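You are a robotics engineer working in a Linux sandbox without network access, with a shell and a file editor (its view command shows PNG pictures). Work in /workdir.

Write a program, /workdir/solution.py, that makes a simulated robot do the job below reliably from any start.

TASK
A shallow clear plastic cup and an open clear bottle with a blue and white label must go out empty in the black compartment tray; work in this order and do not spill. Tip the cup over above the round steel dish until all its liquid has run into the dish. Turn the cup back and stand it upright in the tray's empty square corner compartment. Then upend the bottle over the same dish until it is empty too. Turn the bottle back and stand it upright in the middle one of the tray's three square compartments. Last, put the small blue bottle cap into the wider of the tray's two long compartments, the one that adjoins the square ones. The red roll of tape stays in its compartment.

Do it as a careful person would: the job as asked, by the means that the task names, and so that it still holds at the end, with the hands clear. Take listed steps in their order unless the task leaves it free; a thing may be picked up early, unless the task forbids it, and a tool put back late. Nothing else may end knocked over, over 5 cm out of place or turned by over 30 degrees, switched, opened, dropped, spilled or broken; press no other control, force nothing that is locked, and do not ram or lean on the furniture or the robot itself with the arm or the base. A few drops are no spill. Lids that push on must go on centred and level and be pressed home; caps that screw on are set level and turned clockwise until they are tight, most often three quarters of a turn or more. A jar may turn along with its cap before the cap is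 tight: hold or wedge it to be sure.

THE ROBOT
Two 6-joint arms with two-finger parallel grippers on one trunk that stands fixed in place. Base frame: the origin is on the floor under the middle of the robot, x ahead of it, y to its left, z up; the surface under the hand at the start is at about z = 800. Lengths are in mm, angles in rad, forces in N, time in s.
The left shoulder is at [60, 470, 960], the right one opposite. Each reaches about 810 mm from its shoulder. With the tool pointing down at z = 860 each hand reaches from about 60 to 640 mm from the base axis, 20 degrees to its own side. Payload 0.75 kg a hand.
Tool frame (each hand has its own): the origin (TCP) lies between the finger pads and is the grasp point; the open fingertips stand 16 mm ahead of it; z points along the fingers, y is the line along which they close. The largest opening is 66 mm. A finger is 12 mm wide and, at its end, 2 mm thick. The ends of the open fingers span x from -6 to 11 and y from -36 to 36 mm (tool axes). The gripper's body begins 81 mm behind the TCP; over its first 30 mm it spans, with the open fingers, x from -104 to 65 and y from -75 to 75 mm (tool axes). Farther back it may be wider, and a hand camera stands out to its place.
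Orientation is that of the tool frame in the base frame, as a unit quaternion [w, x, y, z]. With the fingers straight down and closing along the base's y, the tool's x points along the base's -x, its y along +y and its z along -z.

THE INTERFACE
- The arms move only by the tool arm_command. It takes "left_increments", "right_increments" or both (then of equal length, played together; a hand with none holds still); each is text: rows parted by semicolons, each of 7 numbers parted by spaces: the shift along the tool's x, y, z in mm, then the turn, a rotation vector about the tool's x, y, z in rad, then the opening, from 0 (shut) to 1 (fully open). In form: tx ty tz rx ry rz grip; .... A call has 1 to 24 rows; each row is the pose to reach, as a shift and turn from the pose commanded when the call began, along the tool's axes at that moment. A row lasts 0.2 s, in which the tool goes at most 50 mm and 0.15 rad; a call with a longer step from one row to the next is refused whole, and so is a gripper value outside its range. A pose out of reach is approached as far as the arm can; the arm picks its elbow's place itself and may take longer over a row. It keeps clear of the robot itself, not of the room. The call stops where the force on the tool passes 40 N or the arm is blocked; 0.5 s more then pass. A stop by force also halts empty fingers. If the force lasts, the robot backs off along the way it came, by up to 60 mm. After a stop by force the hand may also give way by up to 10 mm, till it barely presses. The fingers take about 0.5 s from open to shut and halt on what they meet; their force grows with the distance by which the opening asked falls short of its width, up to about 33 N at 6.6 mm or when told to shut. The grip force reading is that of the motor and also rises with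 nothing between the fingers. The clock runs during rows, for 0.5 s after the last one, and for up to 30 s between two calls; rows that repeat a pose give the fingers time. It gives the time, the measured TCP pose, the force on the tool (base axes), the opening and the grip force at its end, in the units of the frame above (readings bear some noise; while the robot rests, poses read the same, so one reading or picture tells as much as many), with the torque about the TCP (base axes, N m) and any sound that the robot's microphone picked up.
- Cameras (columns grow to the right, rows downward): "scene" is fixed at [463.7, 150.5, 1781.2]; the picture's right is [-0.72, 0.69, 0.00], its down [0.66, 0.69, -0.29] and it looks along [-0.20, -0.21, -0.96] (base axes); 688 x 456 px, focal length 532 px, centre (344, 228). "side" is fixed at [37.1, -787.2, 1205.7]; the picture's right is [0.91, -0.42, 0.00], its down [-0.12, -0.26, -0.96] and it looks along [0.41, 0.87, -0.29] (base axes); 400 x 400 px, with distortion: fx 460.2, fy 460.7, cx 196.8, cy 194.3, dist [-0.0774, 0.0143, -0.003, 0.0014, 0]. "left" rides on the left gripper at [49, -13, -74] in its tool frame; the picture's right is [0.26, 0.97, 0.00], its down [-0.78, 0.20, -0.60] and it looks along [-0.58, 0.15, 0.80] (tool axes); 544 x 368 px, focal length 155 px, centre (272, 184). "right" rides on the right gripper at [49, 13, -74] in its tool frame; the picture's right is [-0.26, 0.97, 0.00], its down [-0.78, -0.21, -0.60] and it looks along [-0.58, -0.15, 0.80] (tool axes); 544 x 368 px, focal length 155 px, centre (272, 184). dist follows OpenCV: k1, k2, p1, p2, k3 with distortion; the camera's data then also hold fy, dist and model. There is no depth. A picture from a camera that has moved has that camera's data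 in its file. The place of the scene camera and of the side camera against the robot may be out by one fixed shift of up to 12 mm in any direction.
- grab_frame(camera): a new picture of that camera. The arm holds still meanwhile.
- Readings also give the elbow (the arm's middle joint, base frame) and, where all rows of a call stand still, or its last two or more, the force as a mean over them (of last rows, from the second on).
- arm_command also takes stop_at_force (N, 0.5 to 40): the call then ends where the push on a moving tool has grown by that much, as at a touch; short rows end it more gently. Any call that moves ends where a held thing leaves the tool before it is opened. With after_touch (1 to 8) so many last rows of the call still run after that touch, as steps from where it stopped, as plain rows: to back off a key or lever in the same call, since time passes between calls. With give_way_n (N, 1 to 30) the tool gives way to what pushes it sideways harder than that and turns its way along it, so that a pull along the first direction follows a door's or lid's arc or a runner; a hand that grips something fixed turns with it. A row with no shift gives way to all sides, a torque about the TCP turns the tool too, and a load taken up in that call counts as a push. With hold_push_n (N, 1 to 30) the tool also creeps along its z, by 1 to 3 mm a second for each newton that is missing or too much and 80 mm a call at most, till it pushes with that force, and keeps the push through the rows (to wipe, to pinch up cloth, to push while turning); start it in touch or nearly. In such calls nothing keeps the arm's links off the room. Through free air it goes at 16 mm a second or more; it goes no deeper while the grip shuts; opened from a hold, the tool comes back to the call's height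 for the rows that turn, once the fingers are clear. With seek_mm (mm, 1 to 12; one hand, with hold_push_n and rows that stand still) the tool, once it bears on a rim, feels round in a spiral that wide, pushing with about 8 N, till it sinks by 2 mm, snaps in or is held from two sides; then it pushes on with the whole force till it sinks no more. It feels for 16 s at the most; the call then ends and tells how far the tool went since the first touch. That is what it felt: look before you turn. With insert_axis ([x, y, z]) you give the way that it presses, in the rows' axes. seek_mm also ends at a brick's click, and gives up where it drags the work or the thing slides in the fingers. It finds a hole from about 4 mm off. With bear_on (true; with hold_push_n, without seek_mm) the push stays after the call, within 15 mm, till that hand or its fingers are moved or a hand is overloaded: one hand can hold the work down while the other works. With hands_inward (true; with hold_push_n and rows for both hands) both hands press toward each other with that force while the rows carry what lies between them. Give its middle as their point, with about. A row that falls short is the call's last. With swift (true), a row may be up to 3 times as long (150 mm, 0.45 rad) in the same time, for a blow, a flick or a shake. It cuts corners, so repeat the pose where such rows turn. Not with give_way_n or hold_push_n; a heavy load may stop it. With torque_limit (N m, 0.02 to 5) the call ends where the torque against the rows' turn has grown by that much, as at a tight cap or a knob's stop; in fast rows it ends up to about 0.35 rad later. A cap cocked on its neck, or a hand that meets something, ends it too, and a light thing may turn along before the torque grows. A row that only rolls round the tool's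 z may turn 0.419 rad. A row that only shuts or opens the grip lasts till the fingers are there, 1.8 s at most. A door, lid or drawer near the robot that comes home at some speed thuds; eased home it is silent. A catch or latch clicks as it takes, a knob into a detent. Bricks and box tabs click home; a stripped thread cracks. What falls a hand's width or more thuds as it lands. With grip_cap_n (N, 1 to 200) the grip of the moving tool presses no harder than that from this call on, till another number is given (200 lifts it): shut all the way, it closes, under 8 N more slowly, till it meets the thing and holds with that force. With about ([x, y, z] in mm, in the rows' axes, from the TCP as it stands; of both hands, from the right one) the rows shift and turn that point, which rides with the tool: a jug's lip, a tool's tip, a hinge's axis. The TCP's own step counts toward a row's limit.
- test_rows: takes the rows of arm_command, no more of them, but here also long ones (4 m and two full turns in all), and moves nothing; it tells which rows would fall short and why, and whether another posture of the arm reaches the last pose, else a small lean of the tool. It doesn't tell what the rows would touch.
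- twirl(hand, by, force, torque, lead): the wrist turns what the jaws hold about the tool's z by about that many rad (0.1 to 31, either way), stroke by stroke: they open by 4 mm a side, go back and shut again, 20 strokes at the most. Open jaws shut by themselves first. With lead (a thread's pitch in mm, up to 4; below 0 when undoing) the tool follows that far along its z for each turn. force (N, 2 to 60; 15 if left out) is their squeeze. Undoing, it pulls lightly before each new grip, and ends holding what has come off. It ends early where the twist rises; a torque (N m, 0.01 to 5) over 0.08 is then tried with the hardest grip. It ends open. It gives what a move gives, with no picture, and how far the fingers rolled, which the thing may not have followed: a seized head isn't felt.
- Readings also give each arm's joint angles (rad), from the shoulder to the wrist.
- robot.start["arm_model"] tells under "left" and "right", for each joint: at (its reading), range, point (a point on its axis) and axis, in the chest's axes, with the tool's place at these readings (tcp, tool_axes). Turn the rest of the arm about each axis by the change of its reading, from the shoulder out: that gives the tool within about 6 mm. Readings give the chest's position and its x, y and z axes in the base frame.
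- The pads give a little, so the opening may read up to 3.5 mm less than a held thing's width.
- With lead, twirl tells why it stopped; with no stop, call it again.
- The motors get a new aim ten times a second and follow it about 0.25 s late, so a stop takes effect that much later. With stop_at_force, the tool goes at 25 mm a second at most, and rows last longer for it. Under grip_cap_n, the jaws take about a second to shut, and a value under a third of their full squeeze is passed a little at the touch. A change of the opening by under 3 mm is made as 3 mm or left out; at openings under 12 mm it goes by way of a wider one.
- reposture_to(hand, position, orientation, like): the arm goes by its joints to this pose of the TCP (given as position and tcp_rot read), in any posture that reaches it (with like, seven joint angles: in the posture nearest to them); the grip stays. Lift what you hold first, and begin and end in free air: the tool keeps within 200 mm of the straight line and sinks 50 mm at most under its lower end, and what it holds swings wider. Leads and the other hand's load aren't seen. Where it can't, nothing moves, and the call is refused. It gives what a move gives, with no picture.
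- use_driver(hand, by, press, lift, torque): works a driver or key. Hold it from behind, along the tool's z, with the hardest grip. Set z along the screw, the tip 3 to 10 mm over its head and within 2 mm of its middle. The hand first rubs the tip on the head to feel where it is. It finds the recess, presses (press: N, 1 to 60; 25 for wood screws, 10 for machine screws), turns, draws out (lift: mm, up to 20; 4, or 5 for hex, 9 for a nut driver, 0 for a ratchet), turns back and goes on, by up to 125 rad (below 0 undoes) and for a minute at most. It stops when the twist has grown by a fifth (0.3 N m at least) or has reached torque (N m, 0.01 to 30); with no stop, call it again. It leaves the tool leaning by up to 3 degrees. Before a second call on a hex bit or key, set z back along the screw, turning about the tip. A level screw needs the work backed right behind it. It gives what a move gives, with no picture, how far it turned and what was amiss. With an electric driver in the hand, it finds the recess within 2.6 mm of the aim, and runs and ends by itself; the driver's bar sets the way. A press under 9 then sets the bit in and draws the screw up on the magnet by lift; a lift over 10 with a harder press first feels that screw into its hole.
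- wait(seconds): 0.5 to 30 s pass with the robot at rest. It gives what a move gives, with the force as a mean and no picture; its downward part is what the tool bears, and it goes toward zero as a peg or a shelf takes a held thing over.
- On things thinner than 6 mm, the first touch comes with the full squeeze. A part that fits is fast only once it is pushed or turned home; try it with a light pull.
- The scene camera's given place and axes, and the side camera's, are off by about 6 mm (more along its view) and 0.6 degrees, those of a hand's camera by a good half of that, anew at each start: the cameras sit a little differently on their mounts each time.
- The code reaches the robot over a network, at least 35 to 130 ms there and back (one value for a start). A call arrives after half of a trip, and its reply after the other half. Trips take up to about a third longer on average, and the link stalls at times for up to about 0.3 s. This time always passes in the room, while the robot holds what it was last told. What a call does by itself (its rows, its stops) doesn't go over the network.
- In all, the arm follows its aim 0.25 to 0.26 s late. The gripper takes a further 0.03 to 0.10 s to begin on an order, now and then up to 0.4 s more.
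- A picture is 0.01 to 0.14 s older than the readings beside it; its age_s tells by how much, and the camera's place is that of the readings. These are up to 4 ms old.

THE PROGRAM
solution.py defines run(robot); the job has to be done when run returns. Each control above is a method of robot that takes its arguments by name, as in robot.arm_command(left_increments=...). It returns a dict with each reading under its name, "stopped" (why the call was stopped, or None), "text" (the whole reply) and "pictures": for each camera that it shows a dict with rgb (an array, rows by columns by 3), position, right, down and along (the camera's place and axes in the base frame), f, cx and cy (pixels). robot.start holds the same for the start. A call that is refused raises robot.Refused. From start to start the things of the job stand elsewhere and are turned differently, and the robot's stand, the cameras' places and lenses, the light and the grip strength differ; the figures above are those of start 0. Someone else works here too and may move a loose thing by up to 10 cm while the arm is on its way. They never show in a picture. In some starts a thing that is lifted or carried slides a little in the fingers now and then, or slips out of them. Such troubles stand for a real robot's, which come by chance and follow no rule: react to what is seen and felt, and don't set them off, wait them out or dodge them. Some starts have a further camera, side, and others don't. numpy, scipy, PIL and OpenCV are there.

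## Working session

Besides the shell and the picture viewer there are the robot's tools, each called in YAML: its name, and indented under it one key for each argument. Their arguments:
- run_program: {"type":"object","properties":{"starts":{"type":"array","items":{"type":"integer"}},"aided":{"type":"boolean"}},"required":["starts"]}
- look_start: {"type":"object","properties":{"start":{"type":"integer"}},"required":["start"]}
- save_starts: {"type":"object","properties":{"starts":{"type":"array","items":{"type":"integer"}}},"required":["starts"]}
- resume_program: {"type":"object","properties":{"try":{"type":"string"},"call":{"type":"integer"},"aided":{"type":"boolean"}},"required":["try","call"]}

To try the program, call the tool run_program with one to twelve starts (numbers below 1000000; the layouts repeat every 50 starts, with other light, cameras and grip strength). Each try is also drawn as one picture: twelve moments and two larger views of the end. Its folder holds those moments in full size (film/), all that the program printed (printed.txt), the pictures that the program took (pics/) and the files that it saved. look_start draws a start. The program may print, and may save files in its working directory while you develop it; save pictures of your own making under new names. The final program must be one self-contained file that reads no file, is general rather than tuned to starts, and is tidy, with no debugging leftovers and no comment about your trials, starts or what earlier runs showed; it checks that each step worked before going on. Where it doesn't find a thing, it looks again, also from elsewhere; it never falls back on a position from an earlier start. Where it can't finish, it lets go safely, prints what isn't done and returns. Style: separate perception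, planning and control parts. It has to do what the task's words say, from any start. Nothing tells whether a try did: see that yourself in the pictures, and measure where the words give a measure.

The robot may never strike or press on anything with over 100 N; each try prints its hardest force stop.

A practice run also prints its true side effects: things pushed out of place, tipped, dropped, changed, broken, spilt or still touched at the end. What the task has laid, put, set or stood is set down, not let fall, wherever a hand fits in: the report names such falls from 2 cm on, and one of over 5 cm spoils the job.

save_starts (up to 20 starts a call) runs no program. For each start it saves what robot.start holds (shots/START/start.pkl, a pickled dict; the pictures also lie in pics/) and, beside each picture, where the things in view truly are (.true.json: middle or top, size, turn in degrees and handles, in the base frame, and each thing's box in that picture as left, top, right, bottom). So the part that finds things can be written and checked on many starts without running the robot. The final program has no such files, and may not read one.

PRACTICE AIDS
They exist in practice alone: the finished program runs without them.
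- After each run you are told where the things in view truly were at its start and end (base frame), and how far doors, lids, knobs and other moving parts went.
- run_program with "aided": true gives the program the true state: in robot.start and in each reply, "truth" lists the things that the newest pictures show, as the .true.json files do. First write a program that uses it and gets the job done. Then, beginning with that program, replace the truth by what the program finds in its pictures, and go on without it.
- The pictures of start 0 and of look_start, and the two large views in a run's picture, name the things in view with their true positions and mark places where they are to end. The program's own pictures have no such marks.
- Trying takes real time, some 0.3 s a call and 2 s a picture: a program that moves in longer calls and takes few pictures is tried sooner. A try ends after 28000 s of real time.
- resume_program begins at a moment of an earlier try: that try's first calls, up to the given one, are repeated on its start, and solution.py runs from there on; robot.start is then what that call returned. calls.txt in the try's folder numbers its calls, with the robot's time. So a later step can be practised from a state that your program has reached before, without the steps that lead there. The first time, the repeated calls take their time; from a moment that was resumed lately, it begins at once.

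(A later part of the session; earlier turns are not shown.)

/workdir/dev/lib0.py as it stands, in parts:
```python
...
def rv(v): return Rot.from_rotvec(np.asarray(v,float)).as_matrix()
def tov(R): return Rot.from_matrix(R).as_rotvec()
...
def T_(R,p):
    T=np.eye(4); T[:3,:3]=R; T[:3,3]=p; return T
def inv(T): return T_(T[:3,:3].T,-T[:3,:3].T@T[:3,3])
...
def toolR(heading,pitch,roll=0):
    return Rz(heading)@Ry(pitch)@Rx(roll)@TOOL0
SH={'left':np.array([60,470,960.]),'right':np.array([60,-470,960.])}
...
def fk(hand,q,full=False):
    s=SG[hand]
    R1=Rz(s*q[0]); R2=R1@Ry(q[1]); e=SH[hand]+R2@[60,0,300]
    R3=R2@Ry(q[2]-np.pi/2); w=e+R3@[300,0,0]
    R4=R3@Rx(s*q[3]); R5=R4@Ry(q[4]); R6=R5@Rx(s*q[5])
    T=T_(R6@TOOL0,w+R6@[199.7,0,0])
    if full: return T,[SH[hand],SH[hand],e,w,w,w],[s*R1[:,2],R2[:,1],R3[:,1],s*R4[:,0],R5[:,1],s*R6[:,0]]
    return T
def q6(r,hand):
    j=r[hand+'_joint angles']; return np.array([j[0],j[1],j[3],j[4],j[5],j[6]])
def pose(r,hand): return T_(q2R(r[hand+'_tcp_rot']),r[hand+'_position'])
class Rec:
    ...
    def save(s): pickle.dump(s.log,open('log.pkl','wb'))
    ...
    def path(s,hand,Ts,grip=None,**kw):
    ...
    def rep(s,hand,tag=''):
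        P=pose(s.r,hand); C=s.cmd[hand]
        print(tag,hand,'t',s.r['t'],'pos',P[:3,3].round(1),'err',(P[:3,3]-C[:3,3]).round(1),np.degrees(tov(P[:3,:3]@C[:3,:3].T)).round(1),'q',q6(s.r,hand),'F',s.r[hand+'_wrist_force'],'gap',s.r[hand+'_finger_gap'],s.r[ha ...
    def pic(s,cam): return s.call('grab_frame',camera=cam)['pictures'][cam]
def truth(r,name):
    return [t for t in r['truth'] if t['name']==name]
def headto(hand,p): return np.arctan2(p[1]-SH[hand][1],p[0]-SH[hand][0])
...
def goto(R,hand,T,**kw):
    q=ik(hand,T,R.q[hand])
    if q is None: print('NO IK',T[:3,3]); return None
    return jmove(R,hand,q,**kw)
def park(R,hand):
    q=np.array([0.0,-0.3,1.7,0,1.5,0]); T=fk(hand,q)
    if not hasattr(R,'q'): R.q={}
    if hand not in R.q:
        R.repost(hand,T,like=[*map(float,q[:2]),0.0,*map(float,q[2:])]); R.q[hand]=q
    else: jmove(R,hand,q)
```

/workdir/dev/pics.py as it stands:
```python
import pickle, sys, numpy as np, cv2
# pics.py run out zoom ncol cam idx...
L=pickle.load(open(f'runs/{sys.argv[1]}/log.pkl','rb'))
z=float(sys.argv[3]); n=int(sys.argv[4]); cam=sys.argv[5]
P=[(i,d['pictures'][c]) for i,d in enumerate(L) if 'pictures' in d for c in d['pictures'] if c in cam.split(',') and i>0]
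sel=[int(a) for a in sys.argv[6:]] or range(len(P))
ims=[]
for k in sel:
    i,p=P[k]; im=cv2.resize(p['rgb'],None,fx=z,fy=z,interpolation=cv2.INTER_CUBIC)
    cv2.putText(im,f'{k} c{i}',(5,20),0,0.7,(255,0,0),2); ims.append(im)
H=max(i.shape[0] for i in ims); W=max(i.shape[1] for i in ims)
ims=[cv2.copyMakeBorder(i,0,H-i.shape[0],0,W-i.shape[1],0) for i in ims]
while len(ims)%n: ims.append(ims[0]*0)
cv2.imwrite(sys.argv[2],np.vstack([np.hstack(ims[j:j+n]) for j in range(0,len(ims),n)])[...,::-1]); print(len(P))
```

```bash
cd /workdir; cat > dev/fit0.py <<'E'
import sys; sys.path.insert(0,'/workdir/dev')
from lib0 import *
import cv2
from scipy.ndimage import map_coordinates
from scipy.optimize import least_squares
np.set_printoptions(precision=2,suppress=True,linewidth=200)
def camT(p):
    M=np.c_[p['right'],p['down'],p['along']]; u,s,v=np.linalg.svd(M); return T_(u@v,p['position'])
class V:
    def __init__(s,p):
        s.rgb=p['rgb']; s.f=p['f']; s.c=np.array([p['cx']-.5,p['cy']-.5]); s.T0=camT(p); s.T=s.T0.copy(); s.dist=p.get('dist')
        I=cv2.GaussianBlur(s.rgb.astype(np.float32),(0,0),0.6); s.I=I
        G=I.mean(2); w=np.percentile(G,85); lg=np.log(I+12)
        s.ch={'L':G/w,'blue':(I[...,2]-I[...,0])/w,'red':(I[...,0]-I[...,1])/w,'yel':lg[...,0]*.5+lg[...,1]*.5-lg[...,2],'cyan':lg[...,1]*.5+lg[...,2]*.5-lg[...,0]}
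        s.mask=np.zeros(G.shape,bool)
    def proj(s,P,T=None):
        T=s.T if T is None else T
        X=(P-T[:3,3])@T[:3,:3]; z=np.maximum(X[...,2:],1e-3); x=X[...,:2]/z
        if s.dist is not None:
            k1,k2,p1,p2,k3=s.dist; r2=(x**2).sum(-1,keepdims=True); a,b=x[...,:1],x[...,1:]
            x=x*(1+k1*r2+k2*r2**2)+np.concatenate([2*p1*a*b+p2*(r2+2*a*a),p1*(r2+2*b*b)+2*p2*a*b],-1)
        return x*s.f+s.c
    def ray(s,u):
        d=np.r_[(np.asarray(u,float)-s.c)/s.f,1]; return s.T[:3,:3]@d
    def onz(s,u,z):
        d=s.ray(u); return s.T[:3,3]+d*(z-s.T[2,3])/d[2]
def circle(n):
    a=np.arange(n)*2*np.pi/n; return np.c_[np.cos(a),np.sin(a),0*a]
def rrect(hx,hy,r,n=12):
    P=[];N=[]
    for k,(sx,sy) in enumerate([(1,1),(-1,1),(-1,-1),(1,-1)]):
        c=np.array([sx*(hx-r),sy*(hy-r),0])
        for a in k*np.pi/2+np.array([.25,.5,.75])*np.pi/2:
            v=np.array([np.cos(a),np.sin(a),0]); P.append(c+r*v); N.append(v)
        a=(k+1)*np.pi/2; v=np.array([np.cos(a),np.sin(a),0]); s2=[(1,1),(-1,1),(-1,-1),(1,-1)][(k+1)%4]
        c2=np.array([s2[0]*(hx-r),s2[1]*(hy-r),0])
        m=n if k%2==0 else int(n*1.5)
        for u in np.linspace(0,1,m): P.append(c+(c2-c)*u+r*v); N.append(v)
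    return np.array(P),np.array(N)
def hull(P,N,rings,C):
    # rings: (inset,z)
    Q=np.array([P-N*i+[0,0,z] for i,z in rings]); D=Q-C
    k=np.arctan2((D*N).sum(-1),-D[...,2]).argmax(0)
    return Q[k,np.arange(len(P))],k
G=dict(tr_r=14,tr_lip=31,tr_in=7,dish_r=45,dish_b=38,tape_r=31,cap_r=14,edge=105,tr_hx=85,tr_hy=120,tr_h=35,dish_h=36,tape_h=23)
def model(W,C,g=G):
    out=[]
    P,N=rrect(g['tr_hx'],g['tr_hy'],g['tr_r']); Q,k=hull(P+W['tray'],N,[(0,g['tr_h']),(0,g['tr_lip']),(g['tr_in'],0)],C); out.append(('tray',Q,N,'L',1,k))
    N=circle(24); Q,k=hull(N*g['dish_r']+W['dish'],N,[(0,g['dish_h']),(g['dish_r']-g['dish_b'],0)],C); out.append(('dish',Q[k==0],N[k==0],'L',1,k[k==0]))
    N=circle(24); Q,k=hull(N*g['tape_r']+W['tape'],N,[(0,g['tape_h']),(0,4)],C); out.append(('tape',Q[k==0],N[k==0],'red',-1,k[k==0]))
    N=circle(16); Q,k=hull(N*g['cap_r']+W['cap'],N,[(0,16),(0,0)],C); out.append(('cap',Q,N,'blue',-1,k))
    y=np.linspace(-300,450,26); N=np.tile([-1.,0,0],(26,1)); Q,k=hull(W['tray']+np.c_[y*0-g['edge'],y,y*0],N,[(0,0)],C)
    if C[0]>Q[0,0]-20: out.append(('edge',Q,N,'L',-1,k))
    return out
def world(tr):
    f=lambda n:np.array([*[t for t in tr if t['name']==n][0]['centre'][:2],800.])
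    W=dict(tray=f('parts tray'),dish=f('steel dish'),cap=f('lid'),cup=f('clear scrap cup'),bottle=f('alcohol bottle')); W['tape']=W['tray']+[-38,-74,0]
    return W
def norm2(v,Q,N):
    u=v.proj(Q); t=v.proj(Q+np.cross([0,0,1],N)*.5)-u; n=np.c_[t[:,1],-t[:,0]]; n/=np.linalg.norm(n,axis=1,keepdims=True)+1e-9
    n*=np.sign(((v.proj(Q+N*.5)-u)*n).sum(1))[:,None]
    H,Wd=v.mask.shape; ok=(u[:,0]>4)&(u[:,0]<Wd-5)&(u[:,1]>4)&(u[:,1]<H-5)
    ui=np.clip(u,0,[Wd-1,H-1]).round().astype(int); ok&=~v.mask[ui[:,1],ui[:,0]]
    return u,n,ok
def resp(v,u,n,ch,sg,w):
    s=np.arange(-w-1,w+1.01,.5); t=np.c_[-n[:,1],n[:,0]]
    X=u[:,None,None]+n[:,None,None]*s[None,:,None,None]+t[:,None,None]*np.array([-1.5,0,1.5])[None,None,:,None]
    A=map_coordinates(v.ch[ch],[X[...,1],X[...,0]],order=1,mode='nearest').mean(2)
    M=map_coordinates(v.mask.astype(np.uint8),[X[:,:,1,1],X[:,:,1,0]],order=0,mode='constant',cval=1)
    return sg*(A[:,4:]-A[:,:-4])*(1-M[:,2:-2]),s[2:-2]
def match(v,W,w,g=G):
    out=[]
    for name,Q,N,ch,sg,k in model(W,v.T[:3,3],g):
        if not len(Q): continue
        u,n,ok=norm2(v,Q,N); r,s=resp(v,u,n,ch,sg,w); j=(r*np.exp(-.5*(s/w)**2)).argmax(1); i=np.arange(len(j)); ok&=(j>0)&(j<len(s)-1); j=np.clip(j,1,len(s)-2)
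        a,b,c=r[i,j-1],r[i,j],r[i,j+1]; d=s[j]+.5*np.clip(.5*(a-c)/np.minimum(a-2*b+c,-1e-6),-1,1); ok&=b>{'tray':.15,'dish':.06}.get(name,.08)
        out.append((name,Q[ok],(u+n*d[:,None])[ok],n[ok],np.where(ok)[0],k[ok],N[ok]))
    return out
def pert(T,x): return T_(rv(x[3:])@T[:3,:3],T[:3,3]+x[:3])
def fit(v,W,ws=(14,10,7,5,3,2,2),g=G):
    x=np.r_[v.T[:3,3]-v.T0[:3,3],tov(v.T[:3,:3]@v.T0[:3,:3].T)]
    for w in ws:
        M=match(v,W,w,g); Q,u,n=[np.vstack([m[i] for m in M]) for i in (1,2,3)]
        f=lambda x:np.r_[((v.proj(Q,pert(v.T0,x))-u)*n).sum(1),x[:3]/30*w/2,x[3:]/.1*w/2]
        r=least_squares(f,x,loss='cauchy',f_scale=w/4,x_scale=[1,1,1,.005,.005,.005]); x=r.x; v.T=pert(v.T0,x)
    e=r.fun[:-6]; v.M=M; v.good=(abs(e)<.8).sum(); v.n=len(e); v.rms=np.median(abs(e)) if len(e) else 9; J=r.jac; v.cov=np.linalg.inv(J.T@J)*.25
    return x
def draw(v,W,z=2,g=G):
    im=cv2.resize(v.rgb,None,fx=z,fy=z,interpolation=cv2.INTER_CUBIC)
    for name,Q,N,ch,sg,k in model(W,v.T[:3,3],g):
        for p in v.proj(Q):
            if abs(p).max()<2000: cv2.circle(im,tuple(((p+.5)*z-.5).round().astype(int)),1,(0,255,0),-1)
    return im
def fmask(v,hand):
    m=np.zeros(v.mask.shape,np.uint8)
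    if hand=='right': polys=[[(222,170),(0,262),(0,368),(180,368),(190,335)],[(322,142),(544,160),(544,368),(440,368),(330,175)]]
    else: polys=[[(228,130),(0,125),(0,368),(100,368),(150,290)],[(316,155),(544,235),(544,368),(370,368),(350,310)]]
    for p in polys: cv2.fillPoly(m,[np.array(p)],1)
    m[335:]=1
    v.mask=cv2.dilate(m,np.ones((13,13),np.uint8))>0
def load(run,cams=('left','right')):
    L=pickle.load(open(f'/workdir/runs/{run}/log.pkl','rb')); out=[]; last=None
    for i,d in enumerate(L):
        if 'left_position' in d: last=d
        if d['stopped']: break
        if d['call']=='grab_frame':
            for c,p in d['pictures'].items():
                if c in cams:
                    v=V(p); v.hand=c; v.r=last; v.i=i; out.append(v)
                    if c in SH: fmask(v,c); v.q=q6(last,c)
    return world(L[0]['truth']),out
def mont(ims,n,f='/workdir/dev/m1.png'):
    ims=list(ims); H=max(i.shape[0] for i in ims); W=max(i.shape[1] for i in ims)
    ims=[cv2.copyMakeBorder(i,0,H-i.shape[0],0,W-i.shape[1],0) for i in ims]
    while len(ims)%n: ims.append(ims[0]*0)
    cv2.imwrite(f,np.vstack([np.hstack(ims[j:j+n]) for j in range(0,len(ims),n)])[...,::-1])
def best(v,W):
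    b=None
    for s in [np.zeros(3)]+[.06*np.eye(3)[k]*g for k in range(3) for g in (1,-1)]:
        v.T=pert(v.T0,np.r_[0,0,0,s]); x=fit(v,W)
        if b is None or v.good>b[0]: b=(v.good,v.T.copy())
        if v.good>.8*v.n and v.good>70: break
    v.T=b[1]; return fit(v,W,(3,2))
E
cat > dev/a1.py <<'E'
from fit0 import *
ims=[]; res={}
for run in ('004_start0','004_start4','004_start6'):
    W,Vs=load(run); print(run); res[run]=[]
    for k,v in enumerate(Vs):
        x=best(v,W); P=pose(v.r,v.hand); D=v.T@inv(v.T0); Pt=D@P
        res[run].append(v.T)
        if run[-1]!='0' and k%2==0: print(v.i,v.hand[0],v.good,v.n,'%.2f'%v.rms,'q',v.q,'tcp',(Pt[:3,3]-P[:3,3]).round(1),'rot',np.degrees(x[3:]).round(1),'rot tool',np.degrees(P[:3,:3].T@x[3:]).round(1),'sd',np.sqrt(np.diag(v.cov))[:3].round(1))
        if run[-1]=='4' and k%5==0: ims.append(draw(v,W,1.2))
pickle.dump(res,open('/workdir/dev/poses1.pkl','wb'))
mont(ims,3)
E
cd dev; time python3 a1.py
```

```text
004_start0
004_start4
6 l 65 84 0.27 q [ 1.08  0.    1.75 -0.18  0.92  0.41] tcp [-3.7  4.1  6.2] rot [ 1.2 -0.8 -2.4] rot tool [-0.2  0.2  2.8] sd [1.3 0.8 1.3]
12 l 56 67 0.21 q [0.89 0.44 1.01 0.   1.74 0.2 ] tcp [-2.7  2.1 10.1] rot [-0.4  0.3 -2.9] rot tool [ 0.4 -0.   2.9] sd [2.  2.8 1.1]
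16 l 50 56 0.11 q [ 1.06  0.1   1.74 -0.17  0.71 -0.07] tcp [-3.7  6.   3.7] rot [ 1.1 -1.2 -2. ] rot tool [-0.1  0.1  2.6] sd [1.5 0.9 0.9]
20 l 63 75 0.19 q [0.87 0.36 1.06 0.07 1.54 0.07] tcp [-4.   3.1 10.4] rot [ 0.1 -0.4 -2.9] rot tool [0.2 0.  2.9] sd [2.1 2.1 1.2]
24 l 53 64 0.16 q [ 0.89  0.16  1.42 -0.06  1.14 -0.34] tcp [-2.9  6.4  6.5] rot [ 0.6 -0.2 -2.6] rot tool [0.6 0.  2.6] sd [2.2 1.5 1.3]
28 l 63 77 0.27 q [ 1.18  0.18  1.5   0.05  0.98 -0.17] tcp [-9.3 15.5 -8.9] rot [-1.1 -3.9 -3.3] rot tool [-1.6 -2.1  4.6] sd [1.7 1.3 1.8]
32 l 64 88 0.28 q [ 1.    0.08  1.59  0.25  0.84 -1.14] tcp [-8.8 17.4  1.4] rot [-0.1 -2.9 -2.2] rot tool [-1.1 -0.1  3.5] sd [3.  2.2 1.6]
36 l 61 78 0.16 q [ 1.07  0.4   1.26  0.22  0.98 -0.67] tcp [-2.2 11.   4.3] rot [-0.2 -1.6 -2.5] rot tool [-0.1 -0.4  2.9] sd [1.8 1.4 1. ]
41 l 86 118 0.29 q [1.12 0.21 1.49 0.05 0.83 0.7 ] tcp [-3.6  5.9  5.1] rot [ 0.5 -1.9 -2.3] rot tool [ 0.  -0.4  3. ] sd [1.1 0.8 0.9]
46 l 66 85 0.20 q [ 1.33  0.18  1.51 -0.45  0.78 -1.01] tcp [-4.2 11.2 -1.4] rot [ 1.4 -2.6 -1.6] rot tool [-0.4  1.   3.1] sd [2.2 1.3 1.2]
50 l 55 70 0.21 q [ 1.3   0.16  1.61 -0.33  0.74  1.9 ] tcp [-4.2  2.8  7. ] rot [ 1.8 -2.4 -1.7] rot tool [-0.3 -1.2  3.2] sd [1.7 1.8 2. ]
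55 r 99 119 0.13 q [ 0.88 -0.11  2.05  0.17  0.82  0.1 ] tcp [-3.7 -0.7  4.1] rot [ 0.5 -0.8  2.3] rot tool [-0.7 -0.5 -2.3] sd [0.7 0.7 0.7]
59 r 75 89 0.14 q [ 0.66 -0.19  2.29  0.36  0.77 -0.34] tcp [-3.2 -1.3  4.1] rot [ 0.6 -1.2  2.3] rot tool [-0.4 -0.7 -2.5] sd [0.7 0.6 0.8]
65 r 108 111 0.15 q [ 0.73 -0.12  1.82  0.16  1.18  0.07] tcp [-4.6 -1.8  4.5] rot [ 1.  -0.7  2.6] rot tool [-1.1 -0.7 -2.6] sd [1.5 1.  1. ]
69 r 77 104 0.21 q [ 0.72  0.16  1.89  0.04  0.99 -0.89] tcp [-1.4 -1.9  4.2] rot [0.7 0.3 2.3] rot tool [-0.5 -0.8 -2.3] sd [0.8 0.2 0.3]
004_start6
7 l 41 41 0.18 q [ 1.22  0.56  1.   -0.12  0.71 -2.24] tcp [-11.4 -10.2   6.8] rot [-1.7  0.   0.1] rot tool [-1.4  0.8 -0.6] sd [3.7 3.  1.6]
11 l 86 103 0.17 q [ 1.13 -0.16  2.03 -0.29  0.44 -2.49] tcp [-20.5  -1.3  -4.5] rot [-2.7 -2.2 -0.1] rot tool [-0.8  3.4  0.3] sd [2.6 1.5 1.6]
15 l 58 72 0.25 q [ 0.86  0.33  1.22 -0.01  1.58 -1.98] tcp [-7.6 -9.9  0.8] rot [-2.7 -0.4 -0. ] rot tool [-2.7 -0.4 -0. ] sd [3.6 1.2 1.1]
19 l 57 71 0.29 q [ 1.15  0.29  1.28 -0.23  1.09  0.03] tcp [-1.  -8.1  6.6] rot [-1.  -0.9 -0.4] rot tool [-0.3 -1.3  0.3] sd [2.1 2.1 2. ]
23 l 58 68 0.18 q [ 1.14  0.48  1.04 -0.19  1.19  0.03] tcp [1.  4.8 3.5] rot [-2.9 -0.5 -0.1] rot tool [ 0.6 -2.8 -0.8] sd [1.6 1.3 1.3]
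28 l 78 104 0.23 q [ 1.19  0.82  0.31  0.    1.94 -0.37] tcp [-4.6 -7.1 -1.7] rot [-2.4 -1.2 -0.8] rot tool [-1.2 -2.4  0.8] sd [2.4 1.2 1.4]
32 l 85 116 0.23 q [ 1.2   0.4   1.2  -0.14  1.12  0.5 ] tcp [ 1.1 -2.4  2.5] rot [-2.  -0.4 -0. ] rot tool [ 1.1 -1.6 -0.4] sd [1.1 0.7 0.9]
37 l 76 100 0.30 q [ 1.1   0.41  1.15 -0.    0.99 -2.43] tcp [-8.7 -4.   2.6] rot [-3.4  0.5 -0.2] rot tool [-3.1  0.9 -1. ] sd [1.9 1.7 0.6]
41 l 74 91 0.18 q [ 0.98 -0.15  1.98  0.37  0.75 -0.6 ] tcp [-4.8 -6.   0.3] rot [-2.2 -3.4  0.9] rot tool [-2.9 -2.8  1.1] sd [1.6 1.  1.7]
46 l 63 82 0.19 q [ 0.83  0.39  0.99  0.02  1.69 -2.27] tcp [-11.5  -9.9   3.2] rot [-2.4 -0.9 -0.2] rot tool [-2.5  0.8  0.2] sd [3.  1.3 1.6]
51 l 76 99 0.20 q [ 1.31  0.2   1.42 -0.26  0.89  1.96] tcp [-6.5  3.8 -0.5] rot [-1.6  0.1 -0.5] rot tool [ 1.3  1.  -0.2] sd [2.7 2.1 2. ]
58 r 63 75 0.21 q [ 0.58 -0.2   2.21  0.09  0.8  -0.26] tcp [-1.4 -5.2 -1.8] rot [-0.4 -1.4  2. ] rot tool [ 0.5 -0.7 -2.3] sd [0.7 0.8 1. ]
63 r 81 90 0.22 q [1.1  0.2  1.58 0.01 1.24 2.53] tcp [ 2.4  2.  -3.1] rot [-0.4 -1.7  2.1] rot tool [-1.4 -0.5 -2.3] sd [1.5 1.1 0.9]
67 r 67 72 0.20 q [0.8  0.06 2.01 0.07 0.71 0.02] tcp [-2.4  2.2 -1.7] rot [-0.7 -2.1  2.2] rot tool [ 1.  -0.9 -2.8] sd [0.6 0.4 0.4]
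71 r 95 106 0.26 q [ 1.01 -0.05  1.83  0.01  1.36 -0.03] tcp [-3.7  2.3 -2.5] rot [-0.5 -1.6  2. ] rot tool [ 1.6 -0.4 -2. ] sd [1.2 1.2 1.2]
real	0m44.371s
user	0m42.851s
sys	0m0.937s
```

View /workdir/dev/m1.png

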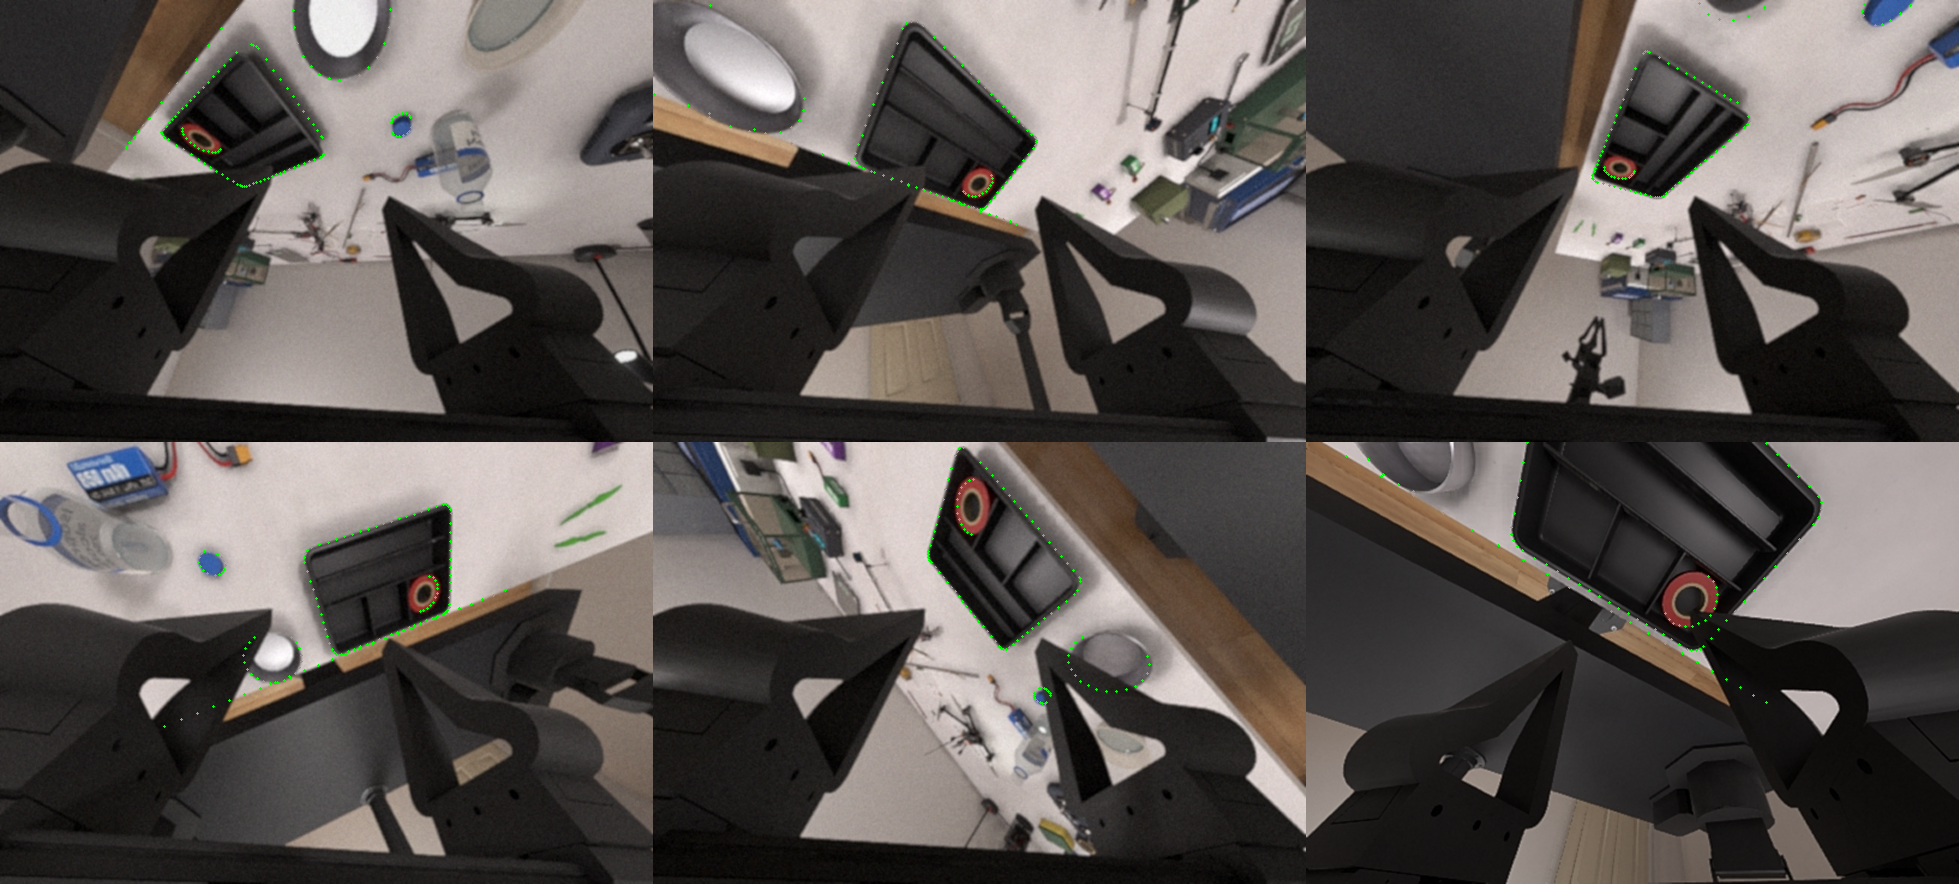

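```bash
cd /workdir/dev; cat > a2.py <<'E'
from fit0 import *
from scipy.sparse import lil_matrix
res=pickle.load(open('poses1.pkl','rb'))
D=[]
for run in res:
    W,Vs=load(run)
    for v,T in zip(Vs,res[run]): v.T=T; v.W=W; v.run=run; D.append(v)
keys=['tr_r','tr_lip','tr_in','dish_r','tape_r','cap_r','edge','tr_hx','tr_hy']
g=dict(G)
def pts(v,g,M):
    out=[]
    mod={m[0]:m for m in model(v.W,v.T[:3,3],g)}
    return mod
for it in range(4):
    A=np.zeros((len(keys),)*2); b=np.zeros(len(keys)); tot=0
    for v in D:
        fit(v,v.W,(4,2,2),g); tot+=v.good
        if v.good<45: continue
        M=v.M; Q,u,n=[np.vstack([m[i] for m in M]) for i in (1,2,3)]
        e=((v.proj(Q)-u)*n).sum(1); w=1/(1+(e/.5)**2)
        Jp=np.array([((v.proj(Q,pert(v.T,np.eye(6)[k]*1e-4))-v.proj(Q))*n).sum(1)/1e-4 for k in range(6)]).T
        Jg=[]
        for key in keys:
            g2=dict(g); g2[key]+=1e-4; m2={m[0]:m[1] for m in model(v.W,v.T[:3,3],g2)}
            try: Q2=np.vstack([m2[m[0]][m[4]] for m in M])
            except Exception: Q2=Q
            Jg.append(np.clip(((v.proj(Q2)-v.proj(Q))*n).sum(1)/1e-4,-5,5))
        Jg=np.array(Jg).T; H=Jp.T@(Jp*w[:,None])+np.diag([1e-3]*3+[30]*3); K=Jp.T@(Jg*w[:,None])
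        A+=Jg.T@(Jg*w[:,None])-K.T@np.linalg.solve(H,K); b+=Jg.T@(w*e)
    d=-np.linalg.solve(A+np.diag([.5]*7+[50,50]),b)
    for k,x in zip(keys,d): g[k]+=x*1.3
    print(tot,{k:round(float(g[k]),2) for k in keys})
pickle.dump([(v.run,v.hand,v.i,v.q,v.T0,v.T,v.cov,v.good,v.n) for v in D],open('poses2.pkl','wb'))
E
time python3 a2.py
```

```text
4941 {'tr_r': 16.07, 'tr_lip': 29.44, 'tr_in': 7.92, 'dish_r': 44.3, 'tape_r': 32.16, 'cap_r': 12.6, 'edge': 105.18, 'tr_hx': 84.47, 'tr_hy': 119.6}
5498 {'tr_r': 16.45, 'tr_lip': 30.63, 'tr_in': 9.57, 'dish_r': 44.2, 'tape_r': 32.32, 'cap_r': 12.4, 'edge': 105.11, 'tr_hx': 84.29, 'tr_hy': 119.4}
5591 {'tr_r': 16.27, 'tr_lip': 30.26, 'tr_in': 10.74, 'dish_r': 44.14, 'tape_r': 32.38, 'cap_r': 12.28, 'edge': 104.99, 'tr_hx': 84.13, 'tr_hy': 119.22}
5652 {'tr_r': 16.22, 'tr_lip': 30.19, 'tr_in': 11.17, 'dish_r': 44.11, 'tape_r': 32.43, 'cap_r': 12.21, 'edge': 104.9, 'tr_hx': 84.03, 'tr_hy': 119.08}
real	0m14.344s
user	0m13.341s
sys	0m1.030s
```

```bash
cd /workdir/dev; cat > a3.py <<'E'
from fit0 import *
P=pickle.load(open('poses2.pkl','rb'))
P=[p for p in P if p[7]>50 and p[7]>.75*p[8]]
groups=sorted({(p[0],p[1]) for p in P}); print(len(P),[(g,sum((p[0],p[1])==g for p in P)) for g in groups])
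def grav(hand,q):
    T,pt,ax=fk(hand,q,True)
    ms=[(0.8,(pt[1]+pt[2])/2+(pt[2]-pt[1])*.2),(0.32+0.41,pt[2]+(pt[3]-pt[2])*.6),(0.12,pt[3]+T[:3,2]*40),(0.6,(T@[-18,0,-100,1])[:3])]
    first=[0,0,1,2,2,3]
    return np.array([sum(ax[j]@np.cross(c-pt[j],[0,0,-9.81e-3*m]) for m,c in ms[first[j]:]) for j in range(6)])
for p in P[:4]: print(p[3],grav(p[1],p[3]))
TAU=[grav(p[1],p[3]) for p in P]
Wt=[np.linalg.cholesky(np.linalg.inv(p[6]+np.diag([.3**2]*3+[.001**2]*3))).T for p in P]
def run(use):
    def f(x,ret=False):
        gl=x[:12]; out=[]; raw=[]
        for p,tau,w in zip(P,TAU,Wt):
            k=groups.index((p[0],p[1])); y=x[12+12*k:24+12*k]
            X=inv(fk(p[1],p[3]))@p[4]
            Tt=fk(p[1],p[3]+y[:6]+use[0]*gl[:6]*tau+use[1]*gl[6:]*np.tanh(tau/.03))@X@T_(rv(y[9:]),y[6:9])
            e=np.r_[p[5][:3,3]-Tt[:3,3],tov(p[5][:3,:3]@Tt[:3,:3].T)]; out.append(w@e); raw.append(e)
        if ret: return np.array(raw),np.array(out)
        y=x[12:].reshape(-1,12)
        return np.r_[np.concatenate(out),(y/np.r_[[.03]*6,[2.5]*3,[.005]*3]).ravel(),gl/.05]
    r=least_squares(f,np.zeros(12+12*len(groups)),loss='soft_l1',x_scale=np.r_[[.01]*12,np.tile(np.r_[[.01]*6,[2]*3,[.005]*3],len(groups))],max_nfev=15)
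    raw,out=f(r.x,True); print(use,'cost',r.cost,'chi',np.sqrt((out**2).mean()),'med abs',np.median(abs(raw),0)*np.r_[1,1,1,57,57,57]); print('glob mrad',r.x[:12]*1000)
    for k,g in enumerate(groups): y=r.x[12+12*k:24+12*k]; print(g,np.degrees(y[:6]),y[6:9],np.degrees(y[9:]))
run((0,0)); run((1,1))
E
time python3 a3.py
```

```text
68 [(('004_start0', 'left'), 10), (('004_start4', 'left'), 22), (('004_start4', 'right'), 8), (('004_start6', 'left'), 20), (('004_start6', 'right'), 8)]
[ 1.18  0.18  1.59 -0.38  0.64  0.44] [ 0.    6.08  3.84  0.15  0.45 -0.01]
[ 0.8   0.55  0.84  0.62  1.58 -0.32] [ 0.    7.65  3.54 -0.39  0.19  0.05]
[ 1.04  0.3   1.33 -0.21  1.09 -0.42] [ 0.    6.63  3.75  0.07  0.34 -0.04]
[ 1.06  0.27  1.48 -0.09  0.69  0.01] [ 0.    6.54  3.85  0.03  0.49 -0.01]
(0, 0) cost 283.3221612257613 chi 1.6671458418425014 med abs [1.87 0.9  1.09 0.16 0.4  0.08]
glob mrad [0. 0. 0. 0. 0. 0. 0. 0. 0. 0. 0. 0.]
('004_start0', 'left') [ 0.1  -0.34  0.38  0.33 -1.13  6.41] [-3.17  1.35 -1.84] [-0.45  0.87 -1.19]
('004_start4', 'left') [-0.61 -0.44  0.31  0.55  0.41 -2.7 ] [-0.59  1.15 -3.96] [-0.02 -0.63  0.31]
('004_start4', 'right') [-0.23 -0.34 -0.03  0.94  0.24 -2.48] [-1.07 -0.45 -1.24] [ 0.02  0.59 -0.24]
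('004_start6', 'left') [-0.18 -0.48  0.26  1.68 -1.27 -0.22] [3.82 2.29 5.7 ] [-0.23  0.25  0.16]
('004_start6', 'right') [ 0.24  0.46 -0.11 -0.95 -0.4  -1.52] [ 2.09 -0.28  0.28] [ 0.04  0.25 -0.28]
(1, 1) cost 690.4973608508128 chi 3.4744263666911586 med abs [2.56 1.28 1.   0.25 0.52 0.14]
glob mrad [ 0.    0.7   1.51 -3.12 -3.68  0.03  0.   -8.4   0.8  -0.85 -2.32 -2.97]
('004_start0', 'left') [-0.81 -0.22  0.02  1.82 -0.93  4.76] [-2.12 -0.47 -0.68] [-0.27  0.54 -0.99]
('004_start4', 'left') [-0.68 -0.47  0.26  0.6   0.45 -2.75] [-0.6  0.5 -3.6] [-0.02 -0.67  0.34]
('004_start4', 'right') [ 0.19 -0.35 -0.04  0.37  0.02 -1.77] [-1.15 -0.86 -1.33] [ 0.03  0.44 -0.17]
('004_start6', 'left') [-0.3   0.05  0.03  1.7  -1.31 -0.23] [3.97 1.94 4.19] [-0.27  0.16  0.11]
('004_start6', 'right') [ 0.31  0.51 -0.22 -0.91 -0.42 -1.21] [ 0.92 -0.41  0.64] [ 0.14  0.23 -0.2 ]
real	0m39.749s
user	0m42.075s
sys	0m0.145s
```

```bash
cd /workdir; cat > dev/e3.py <<'E'
def run(robot):
    R=Rec(robot)
    try:
        g=lambda n:np.array([*truth(robot.start,n)[0]['centre'][:2],800.])
        tr,cup,bot,dish=g('parts tray'),g('clear scrap cup'),g('alcohol bottle'),g('steel dish')
        park(R,'right'); park(R,'left'); R.pic('scene')
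        def at(hand,p,pit,roll=0,yaw=0,**kw):
            r=goto(R,hand,T_(toolR(headto(hand,p)+yaw,pit,roll),p),**kw)
            if r and r['stopped']: raise SystemExit
        # fingers against the bench, several openings
        for hand,p in (('left',[400,420,900]),('right',[400,-420,900])):
            at(hand,np.array(p),2.0)
            for o in (1,0.6,0.3,0):
                R.path(hand,[R.cmd[hand]]*4,grip=o); R.pic(hand); R.rep(hand)
            R.path(hand,[R.cmd[hand]]*4,grip=1); park(R,hand)
        # tray close-ups
        for d,pit,roll in (([0,0,130],1.9,0),([0,40,110],1.8,1.0),([0,40,110],1.8,-1.0),([-20,60,100],1.7,2.4),([-20,60,100],1.7,0.8),([20,-50,90],1.9,-0.6),([0,60,90],1.3,0),([-40,120,90],1.0,0)):
            at('right',tr+d,pit,roll); R.pic('right')
        at('right',tr+[0,0,200],1.3); park(R,'right')
        # right hand looks at the left gripper
        at('left',np.array([380,0,1050.]),0.1,yaw=0.9) 
        for p,pit in (([330,-170,1030],0.55),([400,-170,1000],0.3)):
            at('right',np.array(p,float),pit,yaw=0.4); R.pic('right'); R.pic('side')
        at('left',np.array([380,0,1050.]),0.1,roll=1.57,yaw=0.9); R.pic('right'); R.pic('side')
        park(R,'right'); park(R,'left')
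        # cup and bottle from the side
        for p,back,h,pit in ((cup,30,75,1.5),(cup,60,45,1.0),(cup,20,60,1.2)):
            hd=headto('left',p); at('left',p+[-back*np.cos(hd),-back*np.sin(hd),h],pit); R.pic('left')
        at('left',cup+[0,0,200],1.2)
        for p,back,h,pit in ((bot,90,200,0.9),(bot,90,110,0.8),(bot,50,90,0.7),(bot,50,130,0.5),(bot,90,200,0.9)):
            hd=headto('left',p); at('left',p+[-back*np.cos(hd),-back*np.sin(hd),h],pit); R.pic('left')
        park(R,'left')
    finally:
        R.save()
E
cat dev/lib0.py dev/e3.py > solution.py
```

```text
(no output)
```

run_program:
  starts: [6]
  aided: true

```text
start 6: the program ran to its end; ended at 119 s after 77 calls; force stops 0; side effects: none; picture: runs/005_start6/film.png
truly, at the start (base frame, mm): clear scrap cup middle [389.0, 390.0, 816.0], turned 131.0 degrees; steel dish middle [355.0, 50.0, 818.0], turned -90.0 degrees; tray top [297.0, -56.0, 804.0], turned -90.0 degrees; alcohol bottle middle [366.0, 149.0, 874.0], turned 28.0 degrees; tray top [297.0, -130.0, 804.0], turned -90.0 degrees; lid middle [440.0, 110.0, 808.0], turned -90.0 degrees; tray top [356.0, -130.0, 804.0], turned -90.0 degrees; parts tray middle [335.0, -130.0, 817.0], turned -90.0 degrees; insulating tape middle [297.0, -204.0, 813.0], turned -90.0 degrees; arming switch middle [529.0, 370.0, 840.0], slid to 0.0 (shut 0.0, open 10.0); flight battery middle [535.0, 150.0, 814.0], turned -90.0 degrees; blue battery plug middle [535.0, 22.0, 804.0], turned 0.0 degrees; red lead of the blue battery middle [546.0, 75.0, 804.0]; black lead of the blue battery middle [556.0, 75.0, 803.0]; beeper switch middle [529.0, 460.0, 840.0], slid to 0.0 (shut 0.0, open 10.0); radio transmitter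 middle [569.0, 410.0, 818.0], turned -90.0 degrees
truly, at the end (base frame, mm): clear scrap cup middle [389.0, 390.0, 816.0], turned 131.0 degrees; steel dish middle [355.0, 50.0, 818.0], turned -90.0 degrees; tray top [297.0, -56.0, 804.0], turned -90.0 degrees; alcohol bottle middle [366.0, 149.0, 874.0], turned 28.0 degrees; tray top [297.0, -130.0, 804.0], turned -90.0 degrees; lid middle [440.0, 110.0, 808.0], turned -90.0 degrees; tray top [356.0, -130.0, 804.0], turned -90.0 degrees; beeper switch middle [529.0, 460.0, 840.0], slid to 0.0 (shut 0.0, open 10.0); tail tricopter motor middle [577.0, -433.0, 866.0], turned to -0.0 degrees (shut 0.0, open 360.0); arming switch middle [529.0, 370.0, 840.0], slid to 0.0 (shut 0.0, open 10.0); flight battery middle [440.0, -610.0, 814.0], turned -90.0 degrees; clockwise spare propeller middle [340.0, -610.0, 803.0], turned -78.0 degrees; radio power switch middle [577.0, 415.0, 840.0], slid to 0.0 (shut 0.0, open 10.0); pitch stick middle [573.0, 367.0, 851.0], turned to 0.0 degrees (shut -26.0, open 26.0); anticlockwise spare propeller middle [280.0, -610.0, 803.0], turned -96.0 degrees; radio transmitter middle [569.0, 410.0, 818.0], turned -90.0 degrees
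truly, parts that move: arming switch slides from 0 (shut) to 10 (open) mm: 0 at the start, 0 to 0 on the way, 0 at the end; beeper switch slides from 0 (shut) to 10 (open) mm: 0 at the start, 0 to 0 on the way, 0 at the end; tail tricopter motor turns from 0 (shut) to 360 (open) degrees: -0 at the start, -0 to -0 on the way, -0 at the end; pitch stick turns from -26 (shut) to 26 (open) degrees: 0 at the start, 0 to 0 on the way, 0 at the end; throttle stick turns from -26 (shut) to 26 (open) degrees: -26 at the start, -26 to -26 on the way, -26 at the end; radio power switch slides from 0 (shut) to 10 (open) mm: 0 at the start, 0 to 0 on the way, 0 at the end; right tricopter motor turns from 0 (shut) to 360 (open) degrees: -0 at the start, -0 to -0 on the way, -0 at the end
 left t 7.5 pos [400.8 420.1 898.7] err [ 0.8  0.1 -1.3] [ 0.1 -0.1  0.1] q [0.147 0.36  1.693 0.    1.515 0.002] F [1.3, 0.7, 3.7] gap 66.1 0.0
 left t 9.2 pos [400.1 419.9 898.1] err [ 0.1 -0.1 -1.9] [ 0.1 -0.1  0.1] q [0.147 0.361 1.695 0.    1.515 0.002] F [1.6, 0.5, 5.0] gap 39.9 0.0
 left t 10.9 pos [399.7 419.9 897.6] err [-0.3 -0.1 -2.4] [0.1 0.2 0.1] q [0.147 0.363 1.695 0.    1.517 0.002] F [-5.4, 1.8, 1.3] gap 20.1 0.1
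 left t 12.6 pos [399.5 419.9 897.1] err [-0.5 -0.1 -2.9] [0.1 0.3 0.1] q [0.147 0.363 1.695 0.    1.518 0.002] F [-5.3, 1.2, 1.6] gap 0.0 25.5
 right t 21.2 pos [ 398.2 -420.5  897.2] err [-1.8 -0.5 -2.8] [-0.   0.5 -0.3] q [0.145 0.363 1.7   0.    1.518 0.002] F [-5.4, -1.1, 1.1] gap 66.1 0.1
 right t 23.0 pos [ 398.3 -420.4  897.2] err [-1.7 -0.4 -2.8] [-0.   0.5 -0.3] q [0.145 0.363 1.698 0.002 1.518 0.002] F [-5.6, -2.1, 1.2] gap 39.9 0.0
 right t 24.7 pos [ 398.3 -420.3  897.1] err [-1.7 -0.3 -2.9] [-0.   0.5 -0.3] q [0.145 0.363 1.698 0.002 1.518 0.002] F [-5.6, -1.9, 2.0] gap 20.1 0.1
 right t 26.4 pos [ 398.4 -420.2  897. ] err [-1.6 -0.2 -3. ] [-0.   0.5 -0.3] q [0.145 0.363 1.698 0.002 1.52  0.002] F [-6.3, -1.3, 1.4] gap 0.0 25.7
```

```bash
cd /workdir; python3 dev/pics.py 005_start6 dev/m1.png 1 3 left,right 0 2 3 9 11 14 16 17 18 20 21 23 24 25 26
```

```text
27
```

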